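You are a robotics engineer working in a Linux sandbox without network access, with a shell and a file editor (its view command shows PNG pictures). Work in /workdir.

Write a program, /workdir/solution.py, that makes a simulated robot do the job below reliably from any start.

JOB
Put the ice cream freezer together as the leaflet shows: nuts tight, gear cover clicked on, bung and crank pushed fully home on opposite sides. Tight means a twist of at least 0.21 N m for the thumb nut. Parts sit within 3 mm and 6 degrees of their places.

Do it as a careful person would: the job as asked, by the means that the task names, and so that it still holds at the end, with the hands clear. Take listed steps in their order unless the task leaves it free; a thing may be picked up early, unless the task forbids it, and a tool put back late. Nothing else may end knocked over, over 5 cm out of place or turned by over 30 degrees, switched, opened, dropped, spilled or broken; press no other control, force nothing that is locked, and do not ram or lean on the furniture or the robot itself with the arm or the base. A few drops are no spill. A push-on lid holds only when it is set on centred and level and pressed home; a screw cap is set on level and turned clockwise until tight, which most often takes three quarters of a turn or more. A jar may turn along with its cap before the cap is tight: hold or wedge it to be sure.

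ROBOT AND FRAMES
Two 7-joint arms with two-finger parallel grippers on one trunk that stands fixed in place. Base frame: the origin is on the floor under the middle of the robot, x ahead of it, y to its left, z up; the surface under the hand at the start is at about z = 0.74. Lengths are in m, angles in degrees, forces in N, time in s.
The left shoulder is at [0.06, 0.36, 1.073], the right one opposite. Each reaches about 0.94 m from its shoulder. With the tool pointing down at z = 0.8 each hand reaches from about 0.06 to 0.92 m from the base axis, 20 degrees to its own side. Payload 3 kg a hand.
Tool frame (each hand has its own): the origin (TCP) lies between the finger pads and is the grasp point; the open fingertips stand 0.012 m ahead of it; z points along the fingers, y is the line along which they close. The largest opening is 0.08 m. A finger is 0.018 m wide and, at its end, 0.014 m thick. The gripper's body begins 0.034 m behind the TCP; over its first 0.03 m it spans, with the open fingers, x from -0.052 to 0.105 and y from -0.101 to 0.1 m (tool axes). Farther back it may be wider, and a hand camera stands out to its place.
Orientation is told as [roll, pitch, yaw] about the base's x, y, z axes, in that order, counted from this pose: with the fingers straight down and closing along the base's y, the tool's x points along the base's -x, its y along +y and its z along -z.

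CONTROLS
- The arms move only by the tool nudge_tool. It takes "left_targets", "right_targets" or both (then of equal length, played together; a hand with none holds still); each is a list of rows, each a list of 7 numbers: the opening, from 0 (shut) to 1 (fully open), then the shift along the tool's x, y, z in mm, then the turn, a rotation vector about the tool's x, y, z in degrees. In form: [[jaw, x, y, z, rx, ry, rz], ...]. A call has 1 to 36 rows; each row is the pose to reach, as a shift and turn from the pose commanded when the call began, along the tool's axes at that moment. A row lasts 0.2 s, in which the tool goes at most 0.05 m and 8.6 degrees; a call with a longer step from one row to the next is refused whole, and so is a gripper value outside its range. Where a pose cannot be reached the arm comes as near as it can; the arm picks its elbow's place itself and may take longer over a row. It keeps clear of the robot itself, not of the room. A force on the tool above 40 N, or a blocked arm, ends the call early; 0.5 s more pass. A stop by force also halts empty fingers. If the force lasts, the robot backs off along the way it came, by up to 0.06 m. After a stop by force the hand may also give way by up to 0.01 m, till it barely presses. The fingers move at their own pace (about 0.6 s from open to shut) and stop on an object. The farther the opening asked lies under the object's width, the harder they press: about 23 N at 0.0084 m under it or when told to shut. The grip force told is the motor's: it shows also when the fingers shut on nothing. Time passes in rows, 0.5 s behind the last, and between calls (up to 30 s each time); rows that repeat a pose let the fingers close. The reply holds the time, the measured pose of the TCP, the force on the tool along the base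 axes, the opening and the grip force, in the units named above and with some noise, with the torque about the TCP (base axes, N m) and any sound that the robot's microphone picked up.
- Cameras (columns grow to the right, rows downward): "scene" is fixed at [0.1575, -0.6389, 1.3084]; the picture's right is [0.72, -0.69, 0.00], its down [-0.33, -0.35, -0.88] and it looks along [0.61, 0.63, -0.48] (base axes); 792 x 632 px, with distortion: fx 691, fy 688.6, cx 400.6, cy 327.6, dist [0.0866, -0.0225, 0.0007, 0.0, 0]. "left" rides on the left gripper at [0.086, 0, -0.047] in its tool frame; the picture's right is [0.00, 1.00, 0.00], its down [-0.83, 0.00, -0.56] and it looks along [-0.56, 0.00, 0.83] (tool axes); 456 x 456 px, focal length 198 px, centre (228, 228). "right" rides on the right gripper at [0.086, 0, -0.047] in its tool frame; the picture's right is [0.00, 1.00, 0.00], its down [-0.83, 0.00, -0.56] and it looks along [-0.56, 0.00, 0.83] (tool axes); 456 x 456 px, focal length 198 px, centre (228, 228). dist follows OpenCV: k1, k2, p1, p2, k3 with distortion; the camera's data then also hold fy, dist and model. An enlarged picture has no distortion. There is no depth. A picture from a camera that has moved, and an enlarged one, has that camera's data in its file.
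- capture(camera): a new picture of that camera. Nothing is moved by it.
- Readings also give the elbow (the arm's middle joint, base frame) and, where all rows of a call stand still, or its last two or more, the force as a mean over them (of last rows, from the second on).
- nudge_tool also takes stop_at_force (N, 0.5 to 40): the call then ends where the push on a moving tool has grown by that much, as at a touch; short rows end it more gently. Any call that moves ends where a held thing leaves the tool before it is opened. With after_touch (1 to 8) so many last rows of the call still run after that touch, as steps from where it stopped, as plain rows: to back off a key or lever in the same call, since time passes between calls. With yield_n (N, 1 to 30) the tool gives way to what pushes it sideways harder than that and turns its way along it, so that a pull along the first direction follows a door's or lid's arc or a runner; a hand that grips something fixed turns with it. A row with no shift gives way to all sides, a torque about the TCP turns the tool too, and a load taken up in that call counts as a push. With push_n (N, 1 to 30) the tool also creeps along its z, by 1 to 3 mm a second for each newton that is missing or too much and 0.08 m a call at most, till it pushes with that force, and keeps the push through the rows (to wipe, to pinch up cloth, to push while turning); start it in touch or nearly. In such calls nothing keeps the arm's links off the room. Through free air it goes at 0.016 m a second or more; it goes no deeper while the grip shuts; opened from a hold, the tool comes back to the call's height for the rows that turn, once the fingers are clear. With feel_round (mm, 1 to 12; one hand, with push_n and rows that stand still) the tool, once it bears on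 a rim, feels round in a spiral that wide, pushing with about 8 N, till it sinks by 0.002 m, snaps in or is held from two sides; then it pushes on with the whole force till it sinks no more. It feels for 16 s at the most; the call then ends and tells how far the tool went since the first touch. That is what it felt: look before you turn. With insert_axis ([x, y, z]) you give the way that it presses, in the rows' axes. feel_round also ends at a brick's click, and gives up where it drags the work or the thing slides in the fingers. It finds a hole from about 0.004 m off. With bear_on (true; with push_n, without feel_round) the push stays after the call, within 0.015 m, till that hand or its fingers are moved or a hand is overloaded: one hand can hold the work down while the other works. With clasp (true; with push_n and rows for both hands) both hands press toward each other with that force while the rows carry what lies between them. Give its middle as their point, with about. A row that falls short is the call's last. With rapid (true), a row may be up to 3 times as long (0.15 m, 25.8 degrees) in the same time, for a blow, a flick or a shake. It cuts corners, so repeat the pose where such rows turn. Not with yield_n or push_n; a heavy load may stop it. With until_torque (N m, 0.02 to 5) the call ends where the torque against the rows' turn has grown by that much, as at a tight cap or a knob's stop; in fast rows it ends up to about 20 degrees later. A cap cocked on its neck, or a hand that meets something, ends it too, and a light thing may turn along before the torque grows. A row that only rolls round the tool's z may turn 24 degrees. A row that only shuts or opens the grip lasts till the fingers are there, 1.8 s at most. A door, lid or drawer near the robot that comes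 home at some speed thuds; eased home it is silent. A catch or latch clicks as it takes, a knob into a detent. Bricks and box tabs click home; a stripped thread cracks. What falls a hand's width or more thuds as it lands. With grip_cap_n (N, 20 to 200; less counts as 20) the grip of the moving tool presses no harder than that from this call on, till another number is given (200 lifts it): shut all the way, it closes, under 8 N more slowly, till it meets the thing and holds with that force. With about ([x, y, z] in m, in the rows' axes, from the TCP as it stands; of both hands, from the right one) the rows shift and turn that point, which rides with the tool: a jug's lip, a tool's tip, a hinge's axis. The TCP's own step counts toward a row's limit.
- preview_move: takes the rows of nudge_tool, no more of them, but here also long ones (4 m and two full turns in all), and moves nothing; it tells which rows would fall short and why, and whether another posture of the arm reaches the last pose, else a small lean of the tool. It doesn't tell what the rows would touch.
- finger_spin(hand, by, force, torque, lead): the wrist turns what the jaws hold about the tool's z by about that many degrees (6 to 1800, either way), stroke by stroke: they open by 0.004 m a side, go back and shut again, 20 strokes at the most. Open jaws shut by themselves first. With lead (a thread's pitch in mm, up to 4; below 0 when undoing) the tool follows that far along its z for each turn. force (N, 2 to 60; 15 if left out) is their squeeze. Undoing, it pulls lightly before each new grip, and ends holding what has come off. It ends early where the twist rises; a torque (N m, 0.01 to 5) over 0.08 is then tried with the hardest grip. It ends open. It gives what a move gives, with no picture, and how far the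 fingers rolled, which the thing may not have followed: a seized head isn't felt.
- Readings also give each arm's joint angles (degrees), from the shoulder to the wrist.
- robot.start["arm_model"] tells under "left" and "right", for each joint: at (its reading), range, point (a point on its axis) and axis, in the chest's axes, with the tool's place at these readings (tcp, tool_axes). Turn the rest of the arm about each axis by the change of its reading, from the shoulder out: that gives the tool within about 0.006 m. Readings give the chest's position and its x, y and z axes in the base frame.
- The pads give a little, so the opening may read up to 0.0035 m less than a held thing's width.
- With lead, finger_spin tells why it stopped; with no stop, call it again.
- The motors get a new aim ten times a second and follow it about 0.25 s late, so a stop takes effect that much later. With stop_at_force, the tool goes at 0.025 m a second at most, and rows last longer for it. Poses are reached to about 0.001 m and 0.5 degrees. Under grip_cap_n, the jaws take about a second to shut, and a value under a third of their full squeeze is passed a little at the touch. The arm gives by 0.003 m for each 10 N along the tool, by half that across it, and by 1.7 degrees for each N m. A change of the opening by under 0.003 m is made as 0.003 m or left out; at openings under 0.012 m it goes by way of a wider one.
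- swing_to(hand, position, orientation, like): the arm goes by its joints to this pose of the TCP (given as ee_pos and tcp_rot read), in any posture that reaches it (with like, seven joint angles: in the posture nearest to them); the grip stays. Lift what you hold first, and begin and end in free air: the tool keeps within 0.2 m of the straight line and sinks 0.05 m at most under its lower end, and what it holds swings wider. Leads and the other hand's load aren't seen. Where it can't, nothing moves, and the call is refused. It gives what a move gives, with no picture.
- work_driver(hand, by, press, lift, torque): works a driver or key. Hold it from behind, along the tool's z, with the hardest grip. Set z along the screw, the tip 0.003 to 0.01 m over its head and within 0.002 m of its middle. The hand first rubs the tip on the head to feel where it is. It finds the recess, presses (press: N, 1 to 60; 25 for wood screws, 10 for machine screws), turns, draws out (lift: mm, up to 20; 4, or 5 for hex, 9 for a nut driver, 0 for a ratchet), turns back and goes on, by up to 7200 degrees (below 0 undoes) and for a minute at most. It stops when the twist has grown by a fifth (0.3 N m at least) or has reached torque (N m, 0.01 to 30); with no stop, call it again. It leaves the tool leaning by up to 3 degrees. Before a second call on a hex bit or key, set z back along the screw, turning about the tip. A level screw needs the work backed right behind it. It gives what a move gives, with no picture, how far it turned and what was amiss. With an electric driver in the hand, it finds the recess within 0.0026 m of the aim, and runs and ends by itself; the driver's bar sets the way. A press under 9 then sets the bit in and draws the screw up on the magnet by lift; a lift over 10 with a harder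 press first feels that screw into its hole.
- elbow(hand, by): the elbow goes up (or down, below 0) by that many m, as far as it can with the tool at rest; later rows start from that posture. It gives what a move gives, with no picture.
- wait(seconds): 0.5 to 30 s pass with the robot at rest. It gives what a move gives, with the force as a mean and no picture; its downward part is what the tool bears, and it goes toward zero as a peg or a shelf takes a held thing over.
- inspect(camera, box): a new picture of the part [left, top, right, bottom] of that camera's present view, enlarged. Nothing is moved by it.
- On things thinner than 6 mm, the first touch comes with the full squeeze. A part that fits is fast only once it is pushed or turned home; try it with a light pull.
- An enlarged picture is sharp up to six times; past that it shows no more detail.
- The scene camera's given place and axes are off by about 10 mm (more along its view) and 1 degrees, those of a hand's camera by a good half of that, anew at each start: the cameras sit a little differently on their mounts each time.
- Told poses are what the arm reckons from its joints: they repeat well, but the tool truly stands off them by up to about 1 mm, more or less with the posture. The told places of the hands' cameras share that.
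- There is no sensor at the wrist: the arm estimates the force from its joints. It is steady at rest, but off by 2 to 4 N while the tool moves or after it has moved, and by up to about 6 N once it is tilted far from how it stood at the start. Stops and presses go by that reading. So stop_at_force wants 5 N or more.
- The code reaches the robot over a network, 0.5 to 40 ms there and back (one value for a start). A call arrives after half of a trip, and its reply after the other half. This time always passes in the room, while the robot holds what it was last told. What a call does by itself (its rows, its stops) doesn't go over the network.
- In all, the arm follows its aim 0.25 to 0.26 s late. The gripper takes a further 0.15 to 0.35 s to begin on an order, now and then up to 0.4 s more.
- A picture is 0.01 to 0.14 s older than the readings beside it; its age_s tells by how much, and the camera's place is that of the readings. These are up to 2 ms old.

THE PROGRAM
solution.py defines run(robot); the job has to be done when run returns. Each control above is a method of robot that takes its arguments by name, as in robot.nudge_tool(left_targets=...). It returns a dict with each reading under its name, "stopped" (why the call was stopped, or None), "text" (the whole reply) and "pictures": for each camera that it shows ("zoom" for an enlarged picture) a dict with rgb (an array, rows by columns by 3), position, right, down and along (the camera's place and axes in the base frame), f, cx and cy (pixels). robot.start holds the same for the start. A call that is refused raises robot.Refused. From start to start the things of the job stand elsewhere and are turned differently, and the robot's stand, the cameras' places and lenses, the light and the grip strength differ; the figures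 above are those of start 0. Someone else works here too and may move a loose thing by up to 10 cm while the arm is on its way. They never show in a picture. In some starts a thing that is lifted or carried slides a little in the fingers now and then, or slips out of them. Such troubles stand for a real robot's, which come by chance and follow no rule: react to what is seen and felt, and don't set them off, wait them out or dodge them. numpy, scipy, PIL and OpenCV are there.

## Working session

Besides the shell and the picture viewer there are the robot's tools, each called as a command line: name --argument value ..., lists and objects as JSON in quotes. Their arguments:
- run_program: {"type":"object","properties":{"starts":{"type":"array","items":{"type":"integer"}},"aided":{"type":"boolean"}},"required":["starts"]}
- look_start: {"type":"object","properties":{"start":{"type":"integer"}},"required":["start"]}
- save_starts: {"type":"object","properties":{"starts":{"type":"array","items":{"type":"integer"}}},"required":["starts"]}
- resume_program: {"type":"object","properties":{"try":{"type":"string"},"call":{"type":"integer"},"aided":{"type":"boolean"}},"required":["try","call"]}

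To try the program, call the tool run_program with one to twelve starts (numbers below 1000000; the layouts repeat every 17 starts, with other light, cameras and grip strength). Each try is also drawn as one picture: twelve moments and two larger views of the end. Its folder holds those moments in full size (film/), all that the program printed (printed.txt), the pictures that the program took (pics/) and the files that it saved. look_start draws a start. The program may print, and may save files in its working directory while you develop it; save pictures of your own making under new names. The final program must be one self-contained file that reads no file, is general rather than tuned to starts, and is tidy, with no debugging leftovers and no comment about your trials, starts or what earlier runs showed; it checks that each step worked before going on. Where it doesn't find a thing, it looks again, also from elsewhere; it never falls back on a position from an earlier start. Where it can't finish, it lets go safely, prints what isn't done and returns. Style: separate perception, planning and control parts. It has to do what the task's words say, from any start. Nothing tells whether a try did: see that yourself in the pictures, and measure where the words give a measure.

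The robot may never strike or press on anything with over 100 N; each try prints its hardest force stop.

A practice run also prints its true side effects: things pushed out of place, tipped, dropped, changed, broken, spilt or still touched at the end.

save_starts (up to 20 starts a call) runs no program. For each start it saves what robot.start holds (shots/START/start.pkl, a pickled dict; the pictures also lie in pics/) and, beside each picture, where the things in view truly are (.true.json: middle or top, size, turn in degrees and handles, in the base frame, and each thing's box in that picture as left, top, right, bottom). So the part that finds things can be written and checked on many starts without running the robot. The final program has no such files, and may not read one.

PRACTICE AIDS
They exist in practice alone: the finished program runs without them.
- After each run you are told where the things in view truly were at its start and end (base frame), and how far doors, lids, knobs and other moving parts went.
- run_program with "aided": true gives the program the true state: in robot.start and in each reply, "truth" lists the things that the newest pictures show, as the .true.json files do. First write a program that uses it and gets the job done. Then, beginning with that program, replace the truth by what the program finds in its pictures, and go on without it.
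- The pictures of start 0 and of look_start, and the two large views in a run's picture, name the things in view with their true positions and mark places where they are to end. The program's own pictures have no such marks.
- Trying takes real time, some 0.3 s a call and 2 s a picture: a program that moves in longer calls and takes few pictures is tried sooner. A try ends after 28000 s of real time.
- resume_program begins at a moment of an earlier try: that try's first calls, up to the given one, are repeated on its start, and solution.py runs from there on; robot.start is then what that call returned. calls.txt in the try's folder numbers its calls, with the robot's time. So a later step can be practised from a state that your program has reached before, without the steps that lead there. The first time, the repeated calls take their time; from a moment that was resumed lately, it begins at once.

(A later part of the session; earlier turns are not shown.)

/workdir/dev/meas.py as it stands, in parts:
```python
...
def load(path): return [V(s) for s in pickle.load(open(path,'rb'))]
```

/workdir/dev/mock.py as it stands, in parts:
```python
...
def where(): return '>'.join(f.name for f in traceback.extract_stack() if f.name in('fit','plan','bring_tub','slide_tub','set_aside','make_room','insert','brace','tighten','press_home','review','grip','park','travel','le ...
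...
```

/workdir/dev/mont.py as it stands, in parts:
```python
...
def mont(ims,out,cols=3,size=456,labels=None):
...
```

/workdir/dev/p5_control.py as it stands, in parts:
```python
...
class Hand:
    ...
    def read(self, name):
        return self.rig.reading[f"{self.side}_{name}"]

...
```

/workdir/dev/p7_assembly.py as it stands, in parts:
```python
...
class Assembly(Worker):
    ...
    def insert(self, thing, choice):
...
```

View /tmp/a.png

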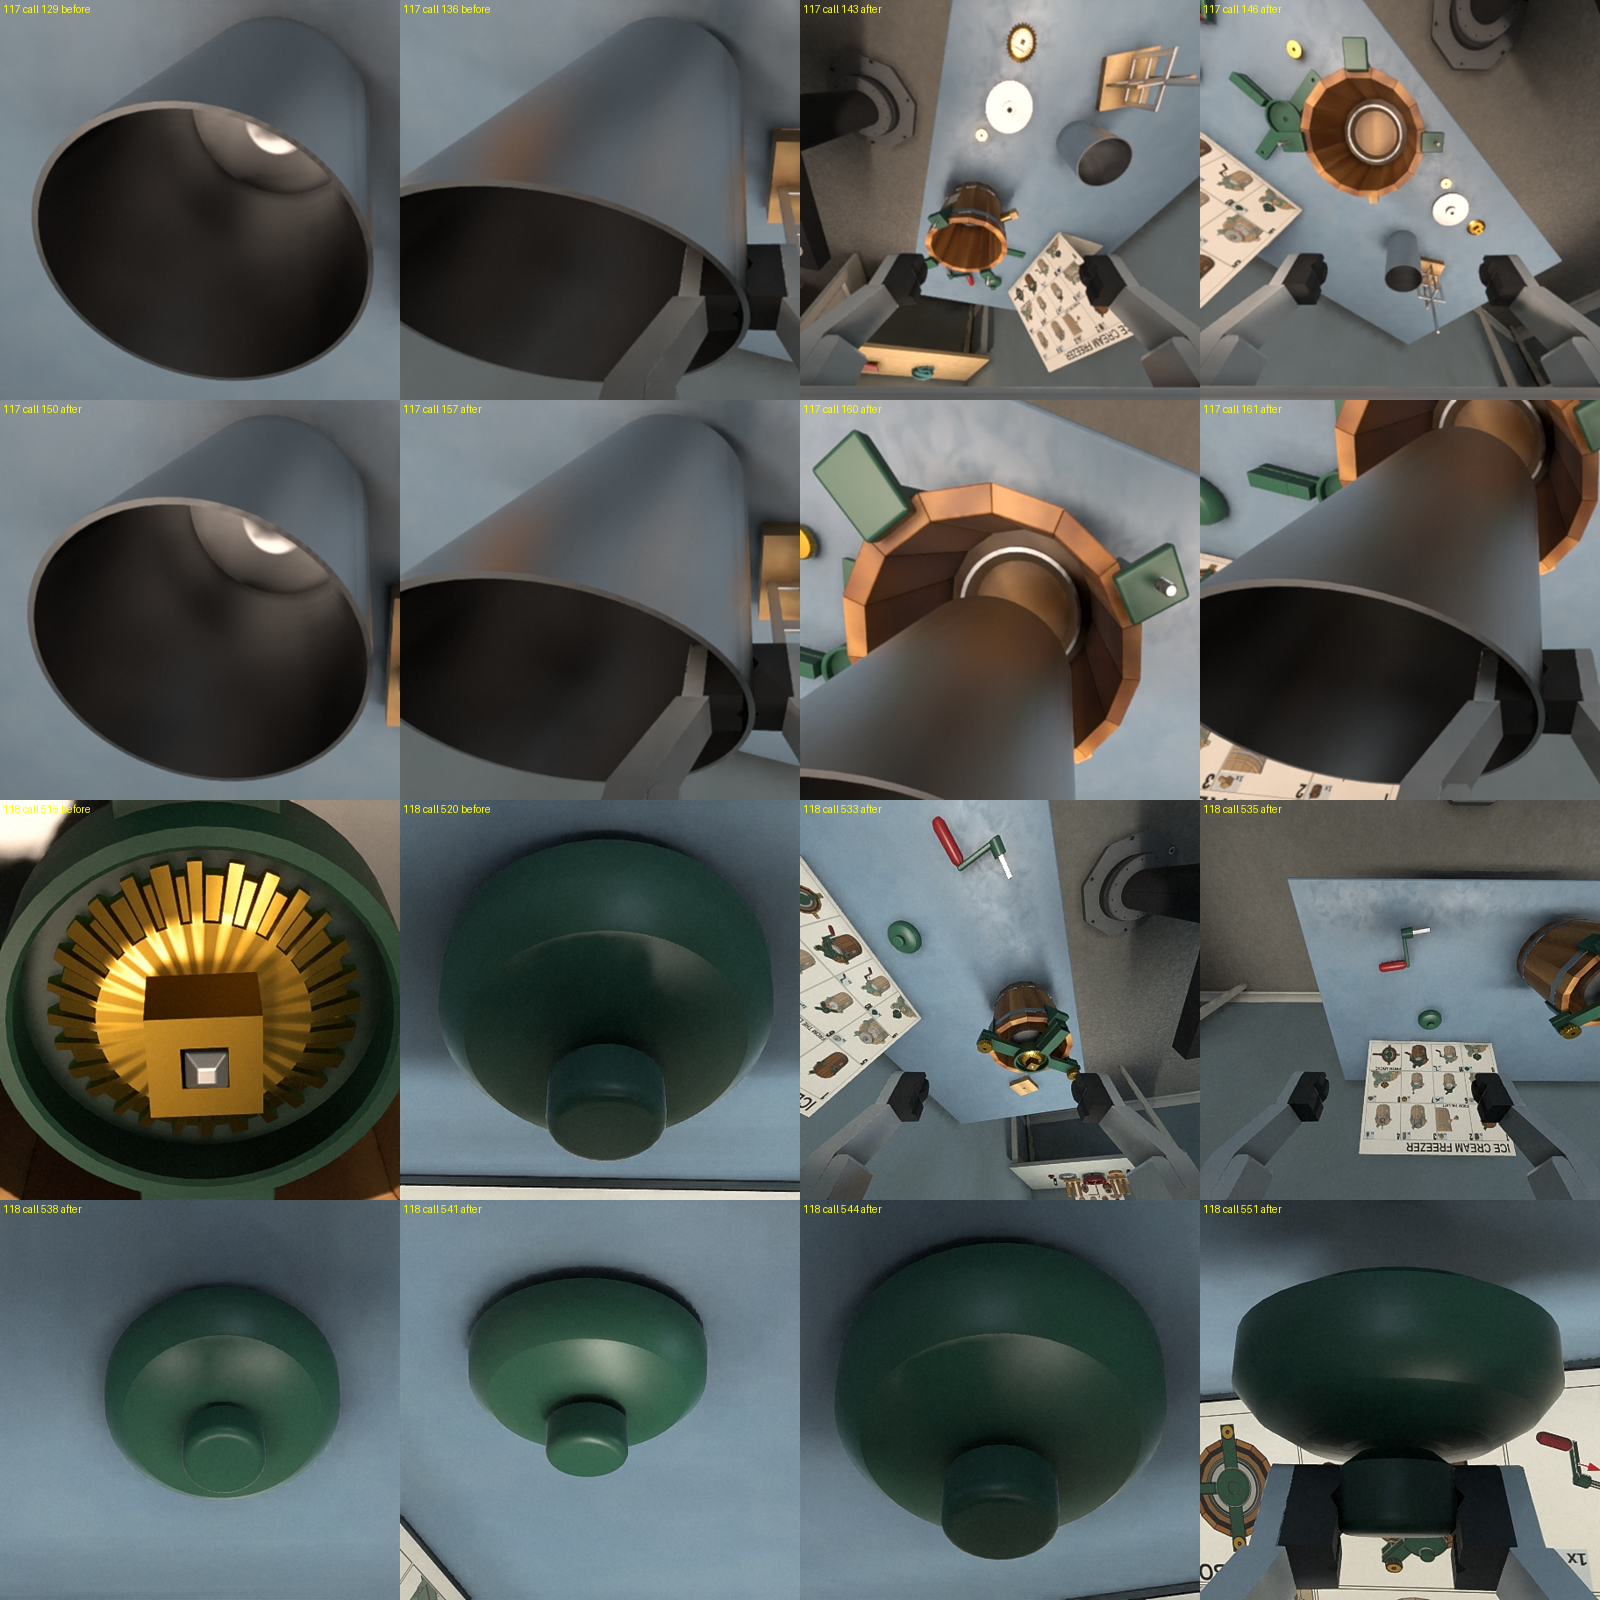

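View /tmp/b.png

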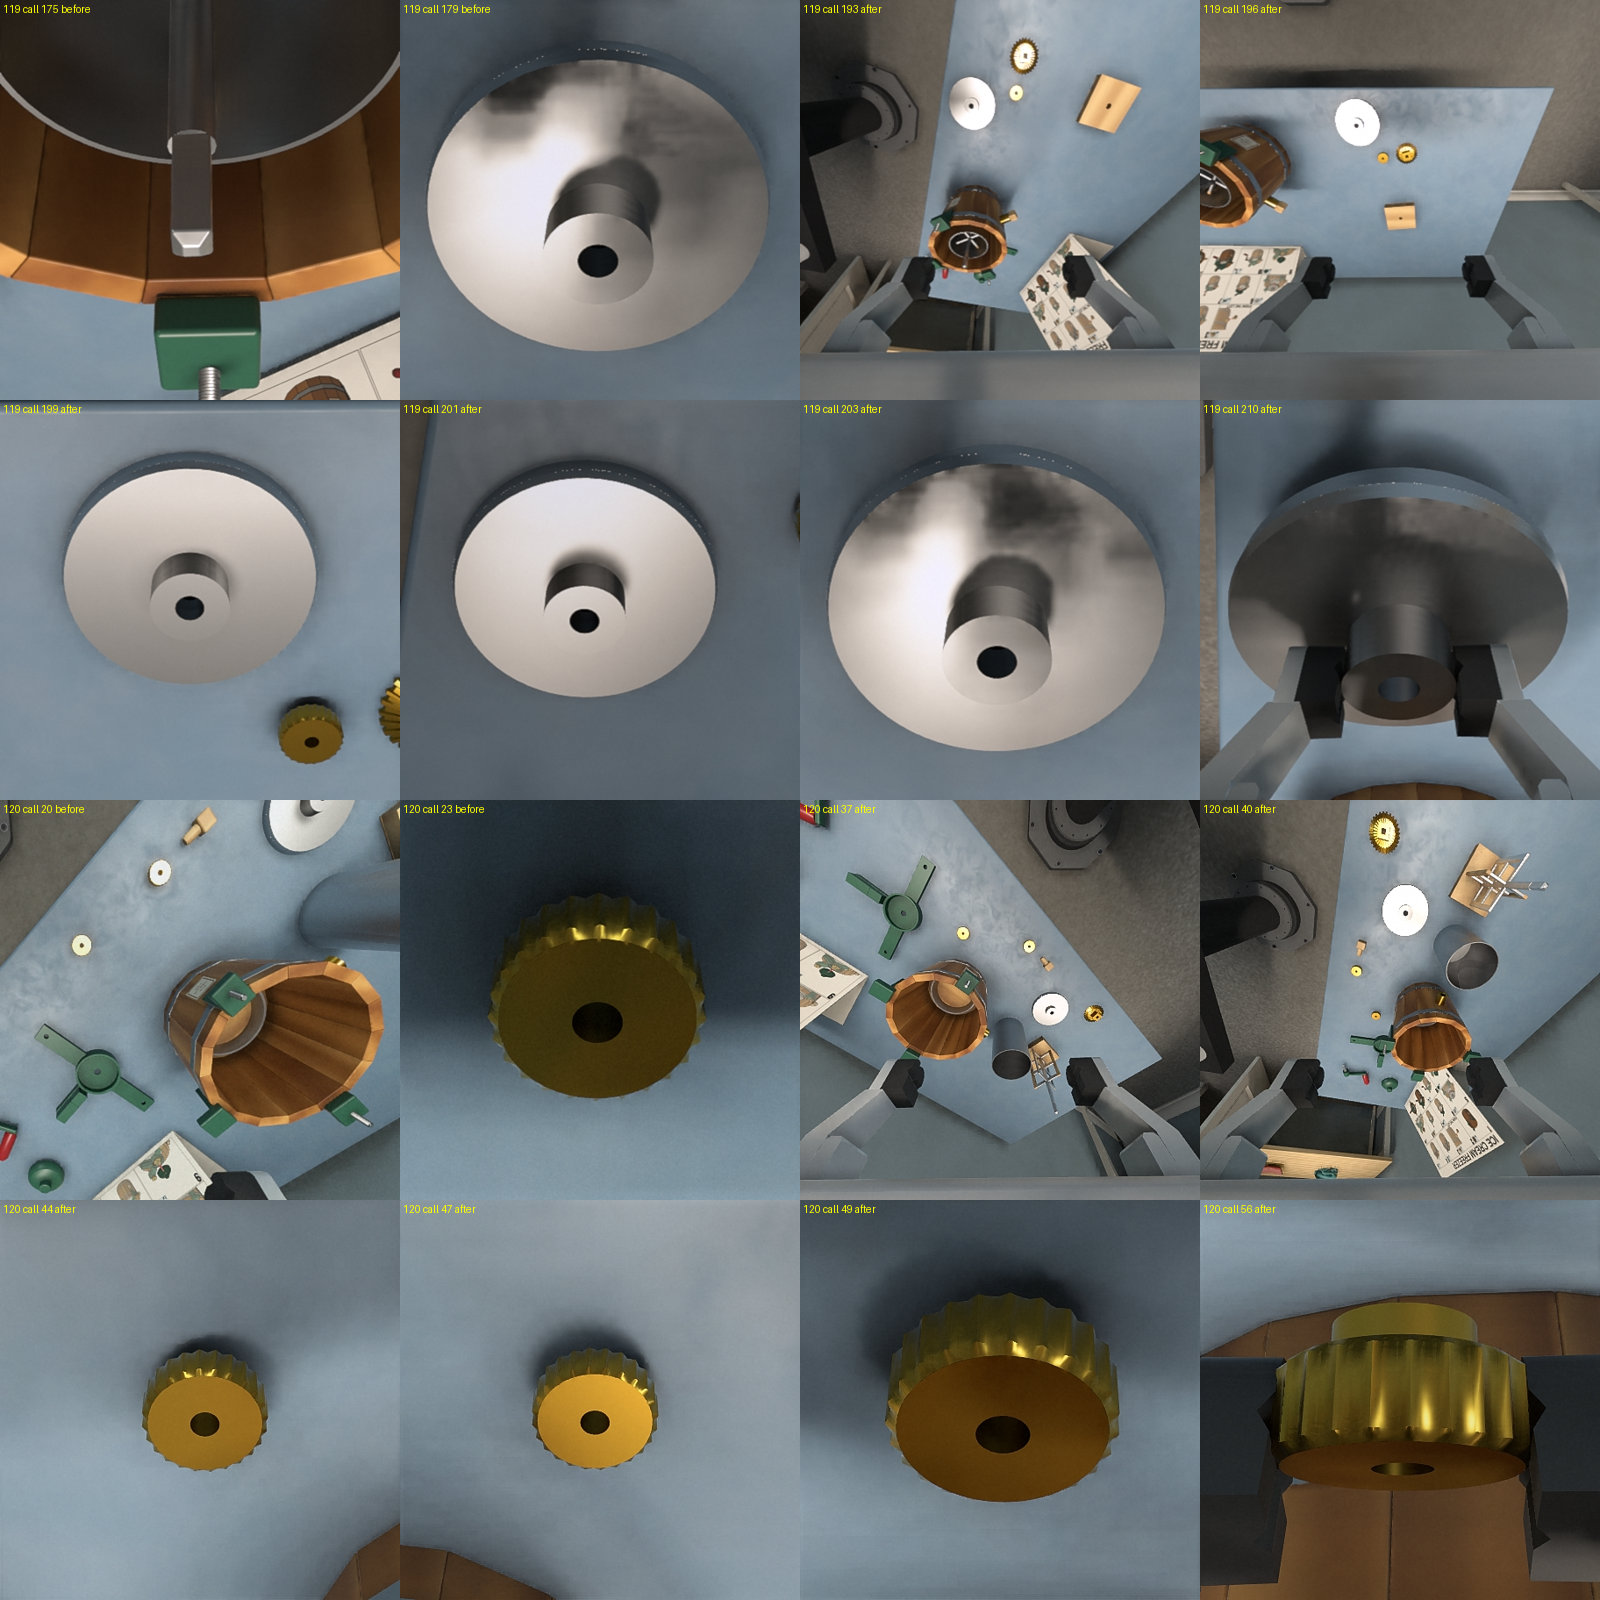

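View /tmp/c.png

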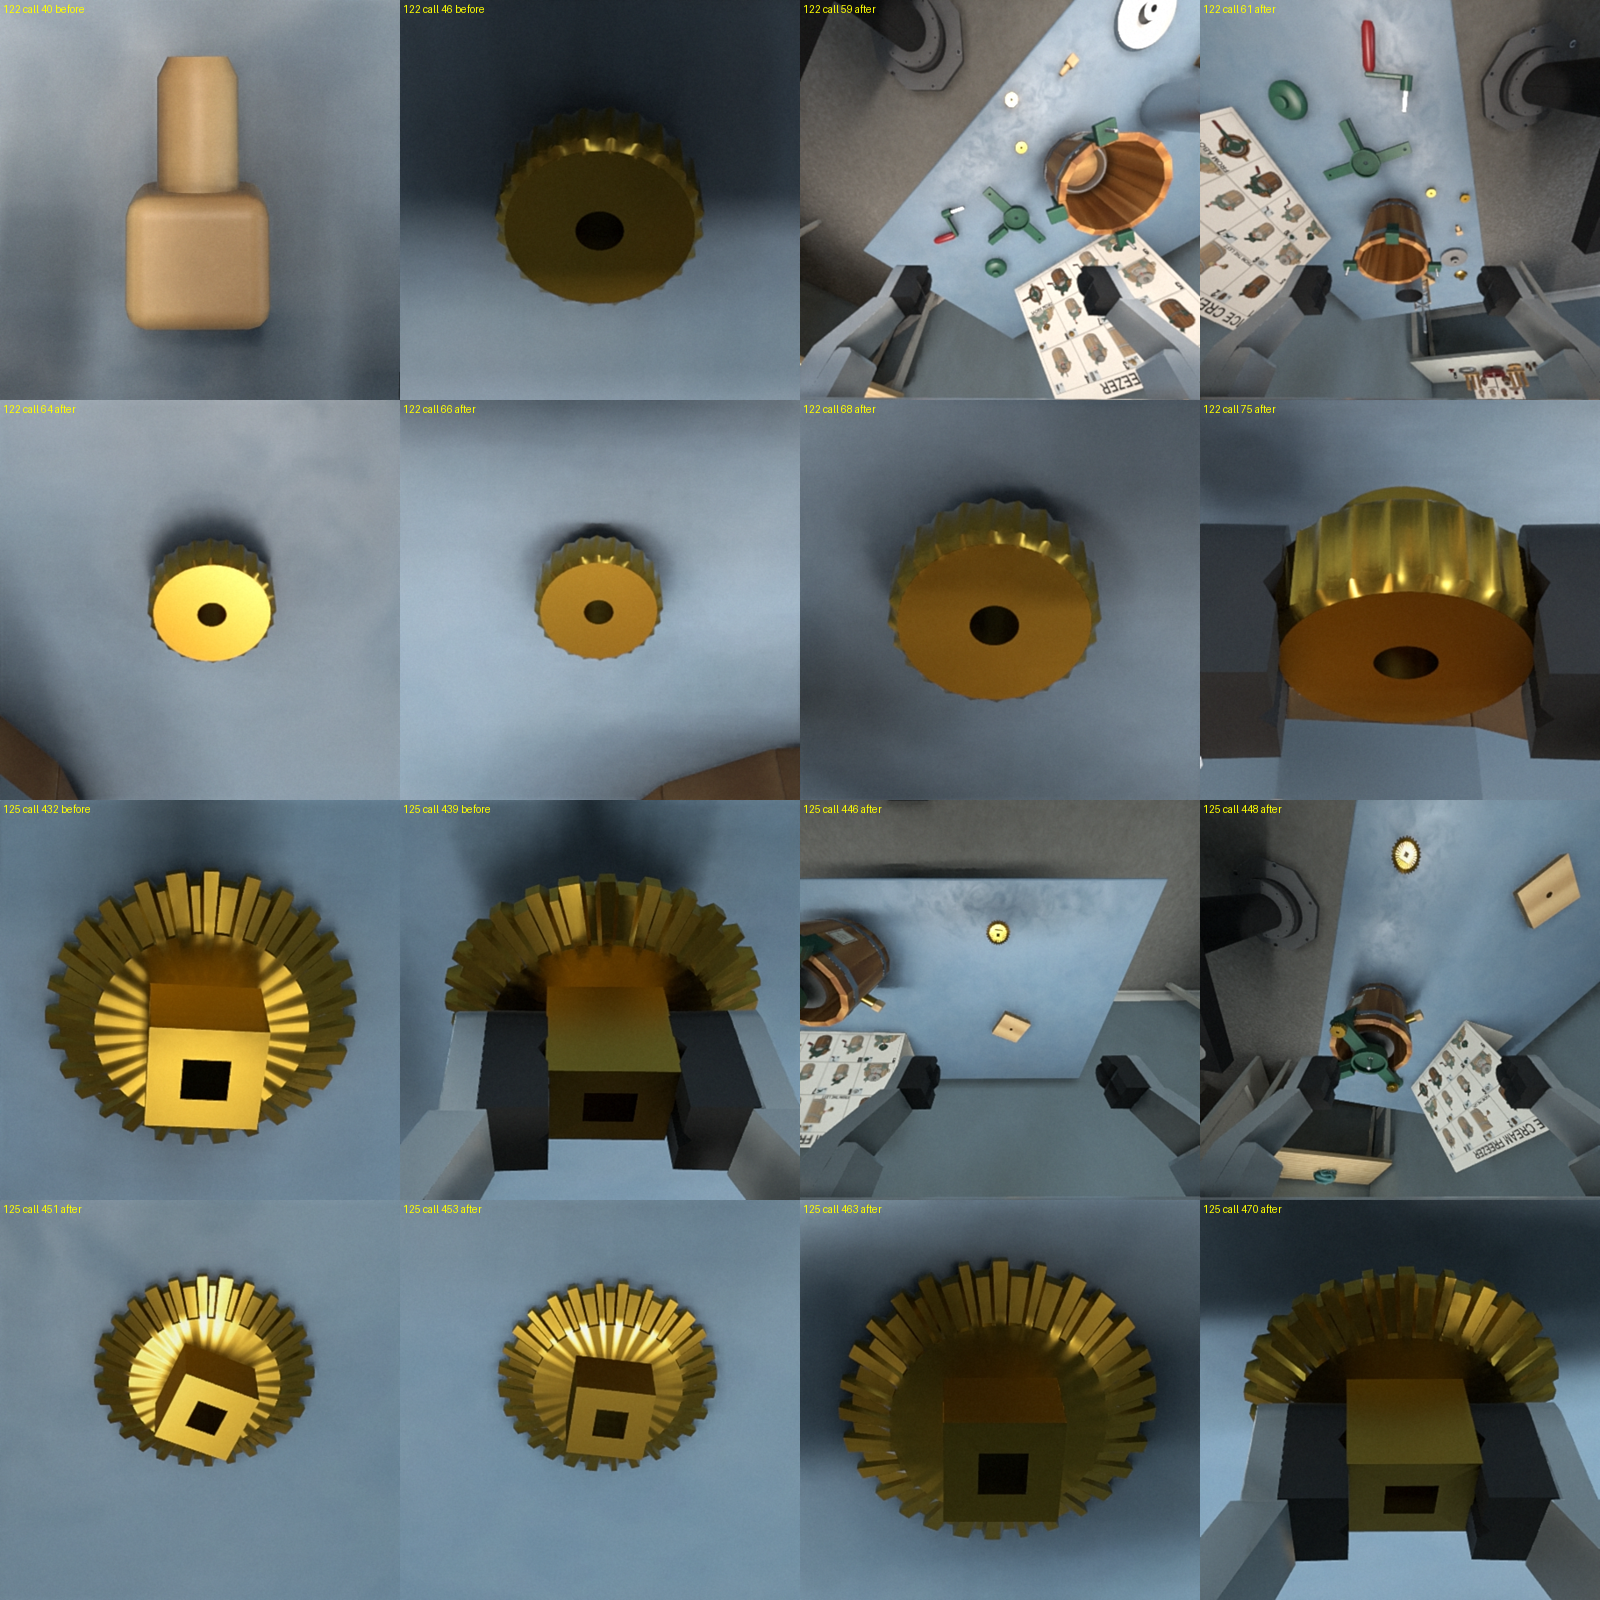

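View /tmp/d.png

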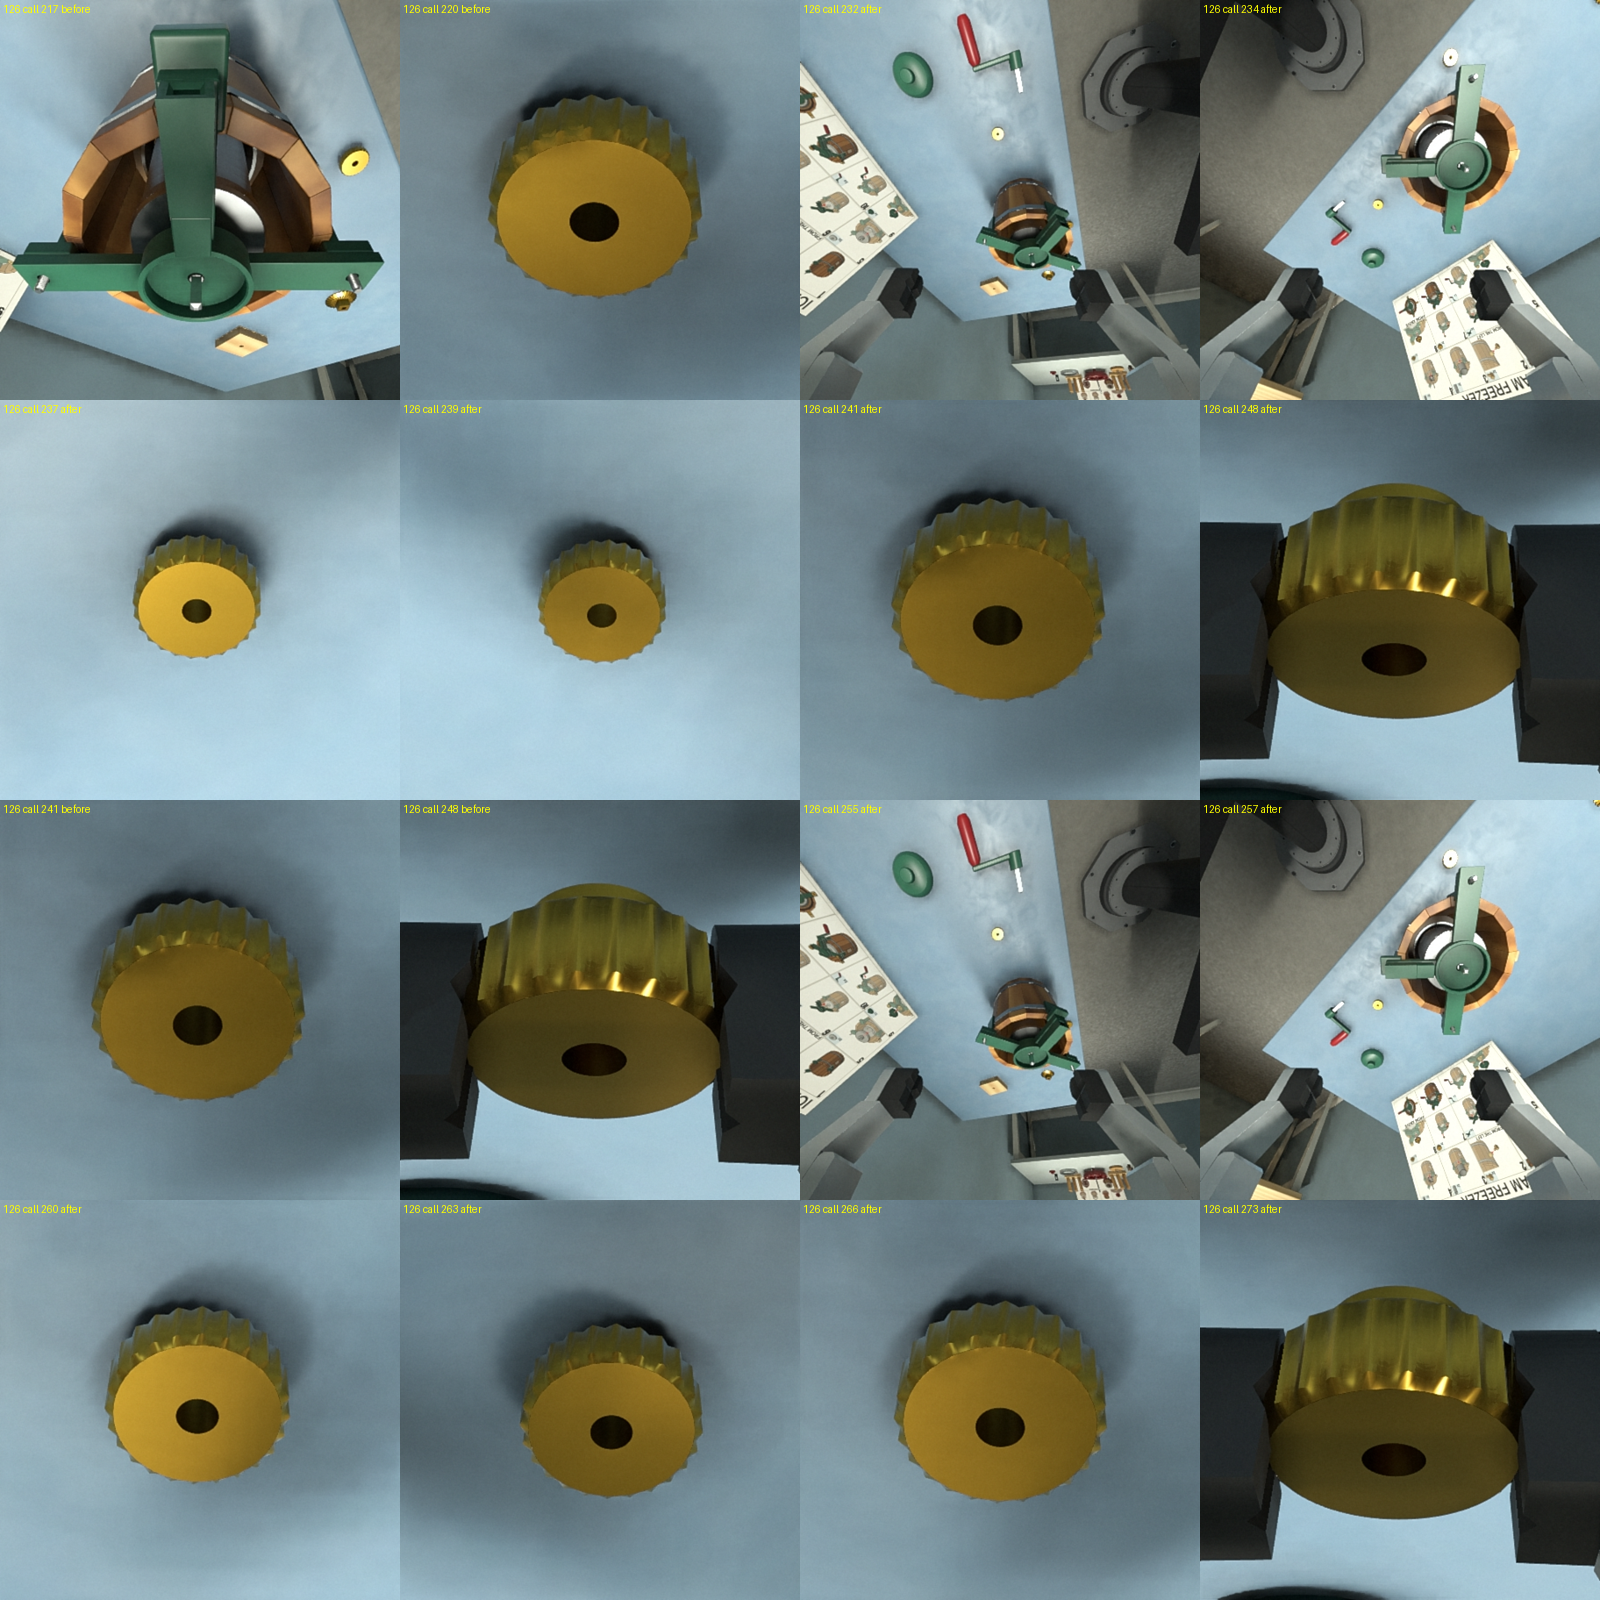

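```bash
cd /workdir/dev; cat > /tmp/where.py <<'E'
import sys,glob,json; sys.path.insert(0,'/workdir/dev')
import numpy as np
from PIL import Image,ImageDraw; from mont import mont
def pics(s):
    n=lambda f:int(f.split('/')[-1].split('_')[0])
    fs=[f for f in sorted(glob.glob(f'/workdir/runs/061_start{s}/pics/*.png'),key=n) if n(f)>0]
    calls=[int(l.split()[0]) for l in open(f'/workdir/runs/061_start{s}/calls.txt') if l.split()[-1] in('capture','inspect')]
    return dict(zip(calls,fs))
def hit(f,z=0.75):
    j=json.load(open(f[:-3]+'json')); w,h=Image.open(f).size
    d=np.array(j['along'])+np.array(j['right'])*(w/2-j['cx'])/j['f']+np.array(j['down'])*(h/2-j['cy'])/j['f']
    p=np.array(j['position']); return (p+d*(z-p[2])/d[2])[:2]
for s,a,b in[(118,520,544),(119,179,203),(120,23,49),(122,46,68),(126,220,241)]:
    P=pics(s); A,B=hit(P[a]),hit(P[b]); print(s,A.round(3),B.round(3),'moved mm',round(1000*np.linalg.norm(A-B)))
P=pics(121); ks=list(P)
ims=[]
for k in ks[-16:]:
    im=Image.open(P[k]).convert('RGB').resize((400,400)); ImageDraw.Draw(im).text((3,3),f'121 call {k}',fill=(255,255,0)); ims.append(im)
mont(ims,'/tmp/a.png',4,400)
E
python3 /tmp/where.py
```

```text
118 [ 0.898 -0.303] [ 0.879 -0.226] moved mm 80
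119 [0.673 0.305] [0.588 0.334] moved mm 89
120 [0.587 0.034] [0.679 0.026] moved mm 92
122 [ 0.558 -0.004] [0.639 0.028] moved mm 87
126 [ 0.67  -0.158] [ 0.671 -0.159] moved mm 2
```

View /tmp/a.png

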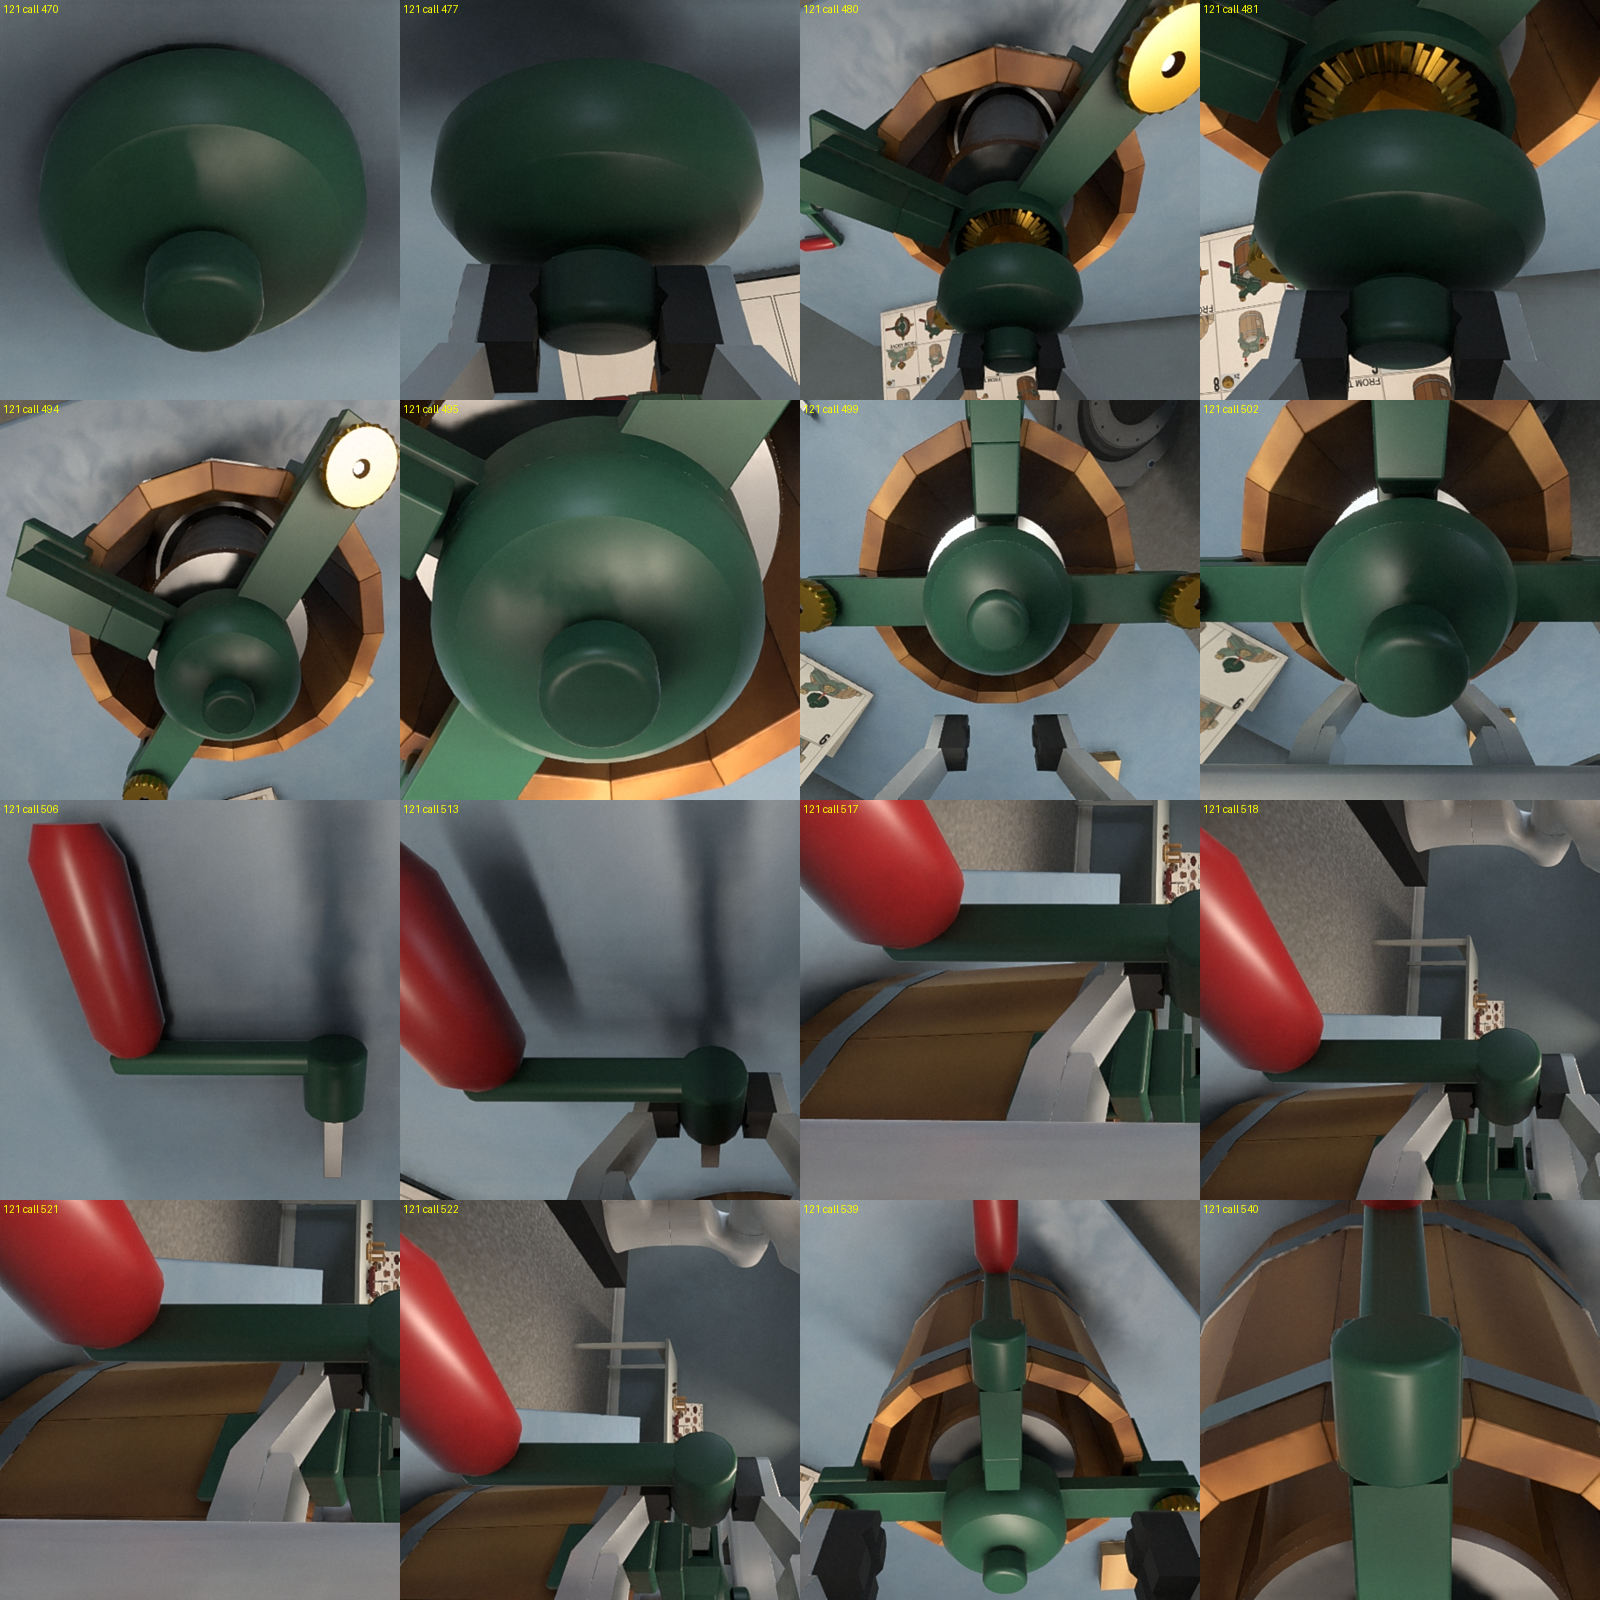

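```bash
cd /workdir/dev; cat > /tmp/w2.py <<'E'
exec(open('/tmp/where.py').read().split("for s,a,b")[0])
P=pics(121); ks=[k for k in P if 60<k<470]
ims=[]
for k in ks[:64]:
    im=Image.open(P[k]).convert('RGB').resize((220,220)); ImageDraw.Draw(im).text((3,3),f'{k}',fill=(255,255,0)); ims.append(im)
mont(ims,'/tmp/a.png',8,220)
E
python3 /tmp/w2.py
```

```text
(no output)
```

View /tmp/a.png

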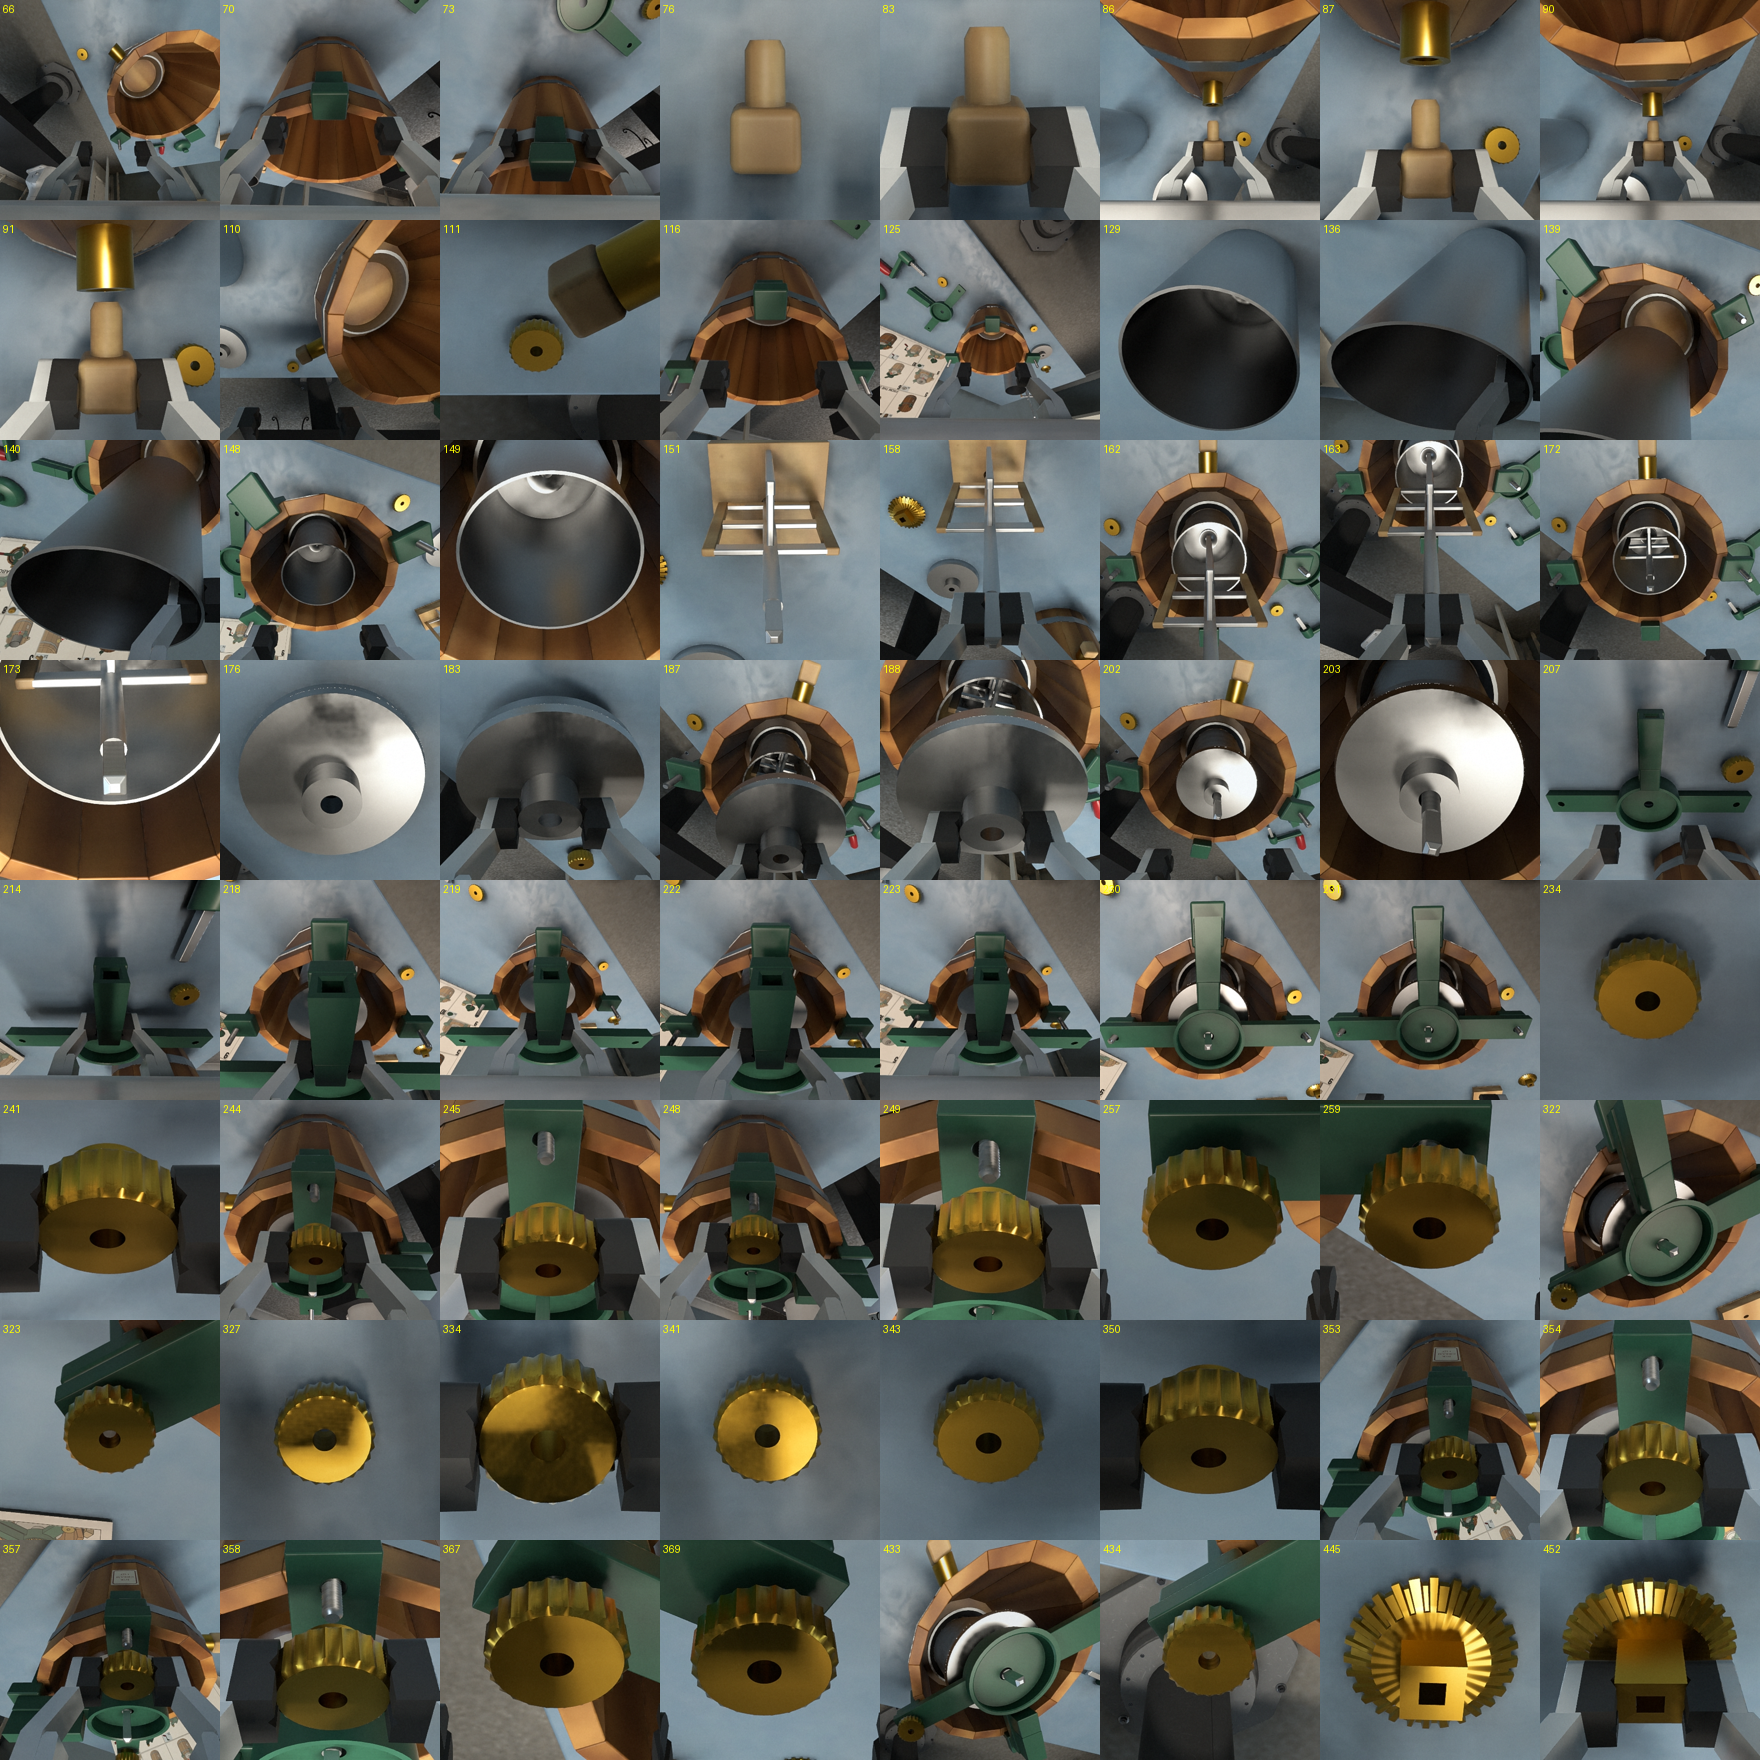

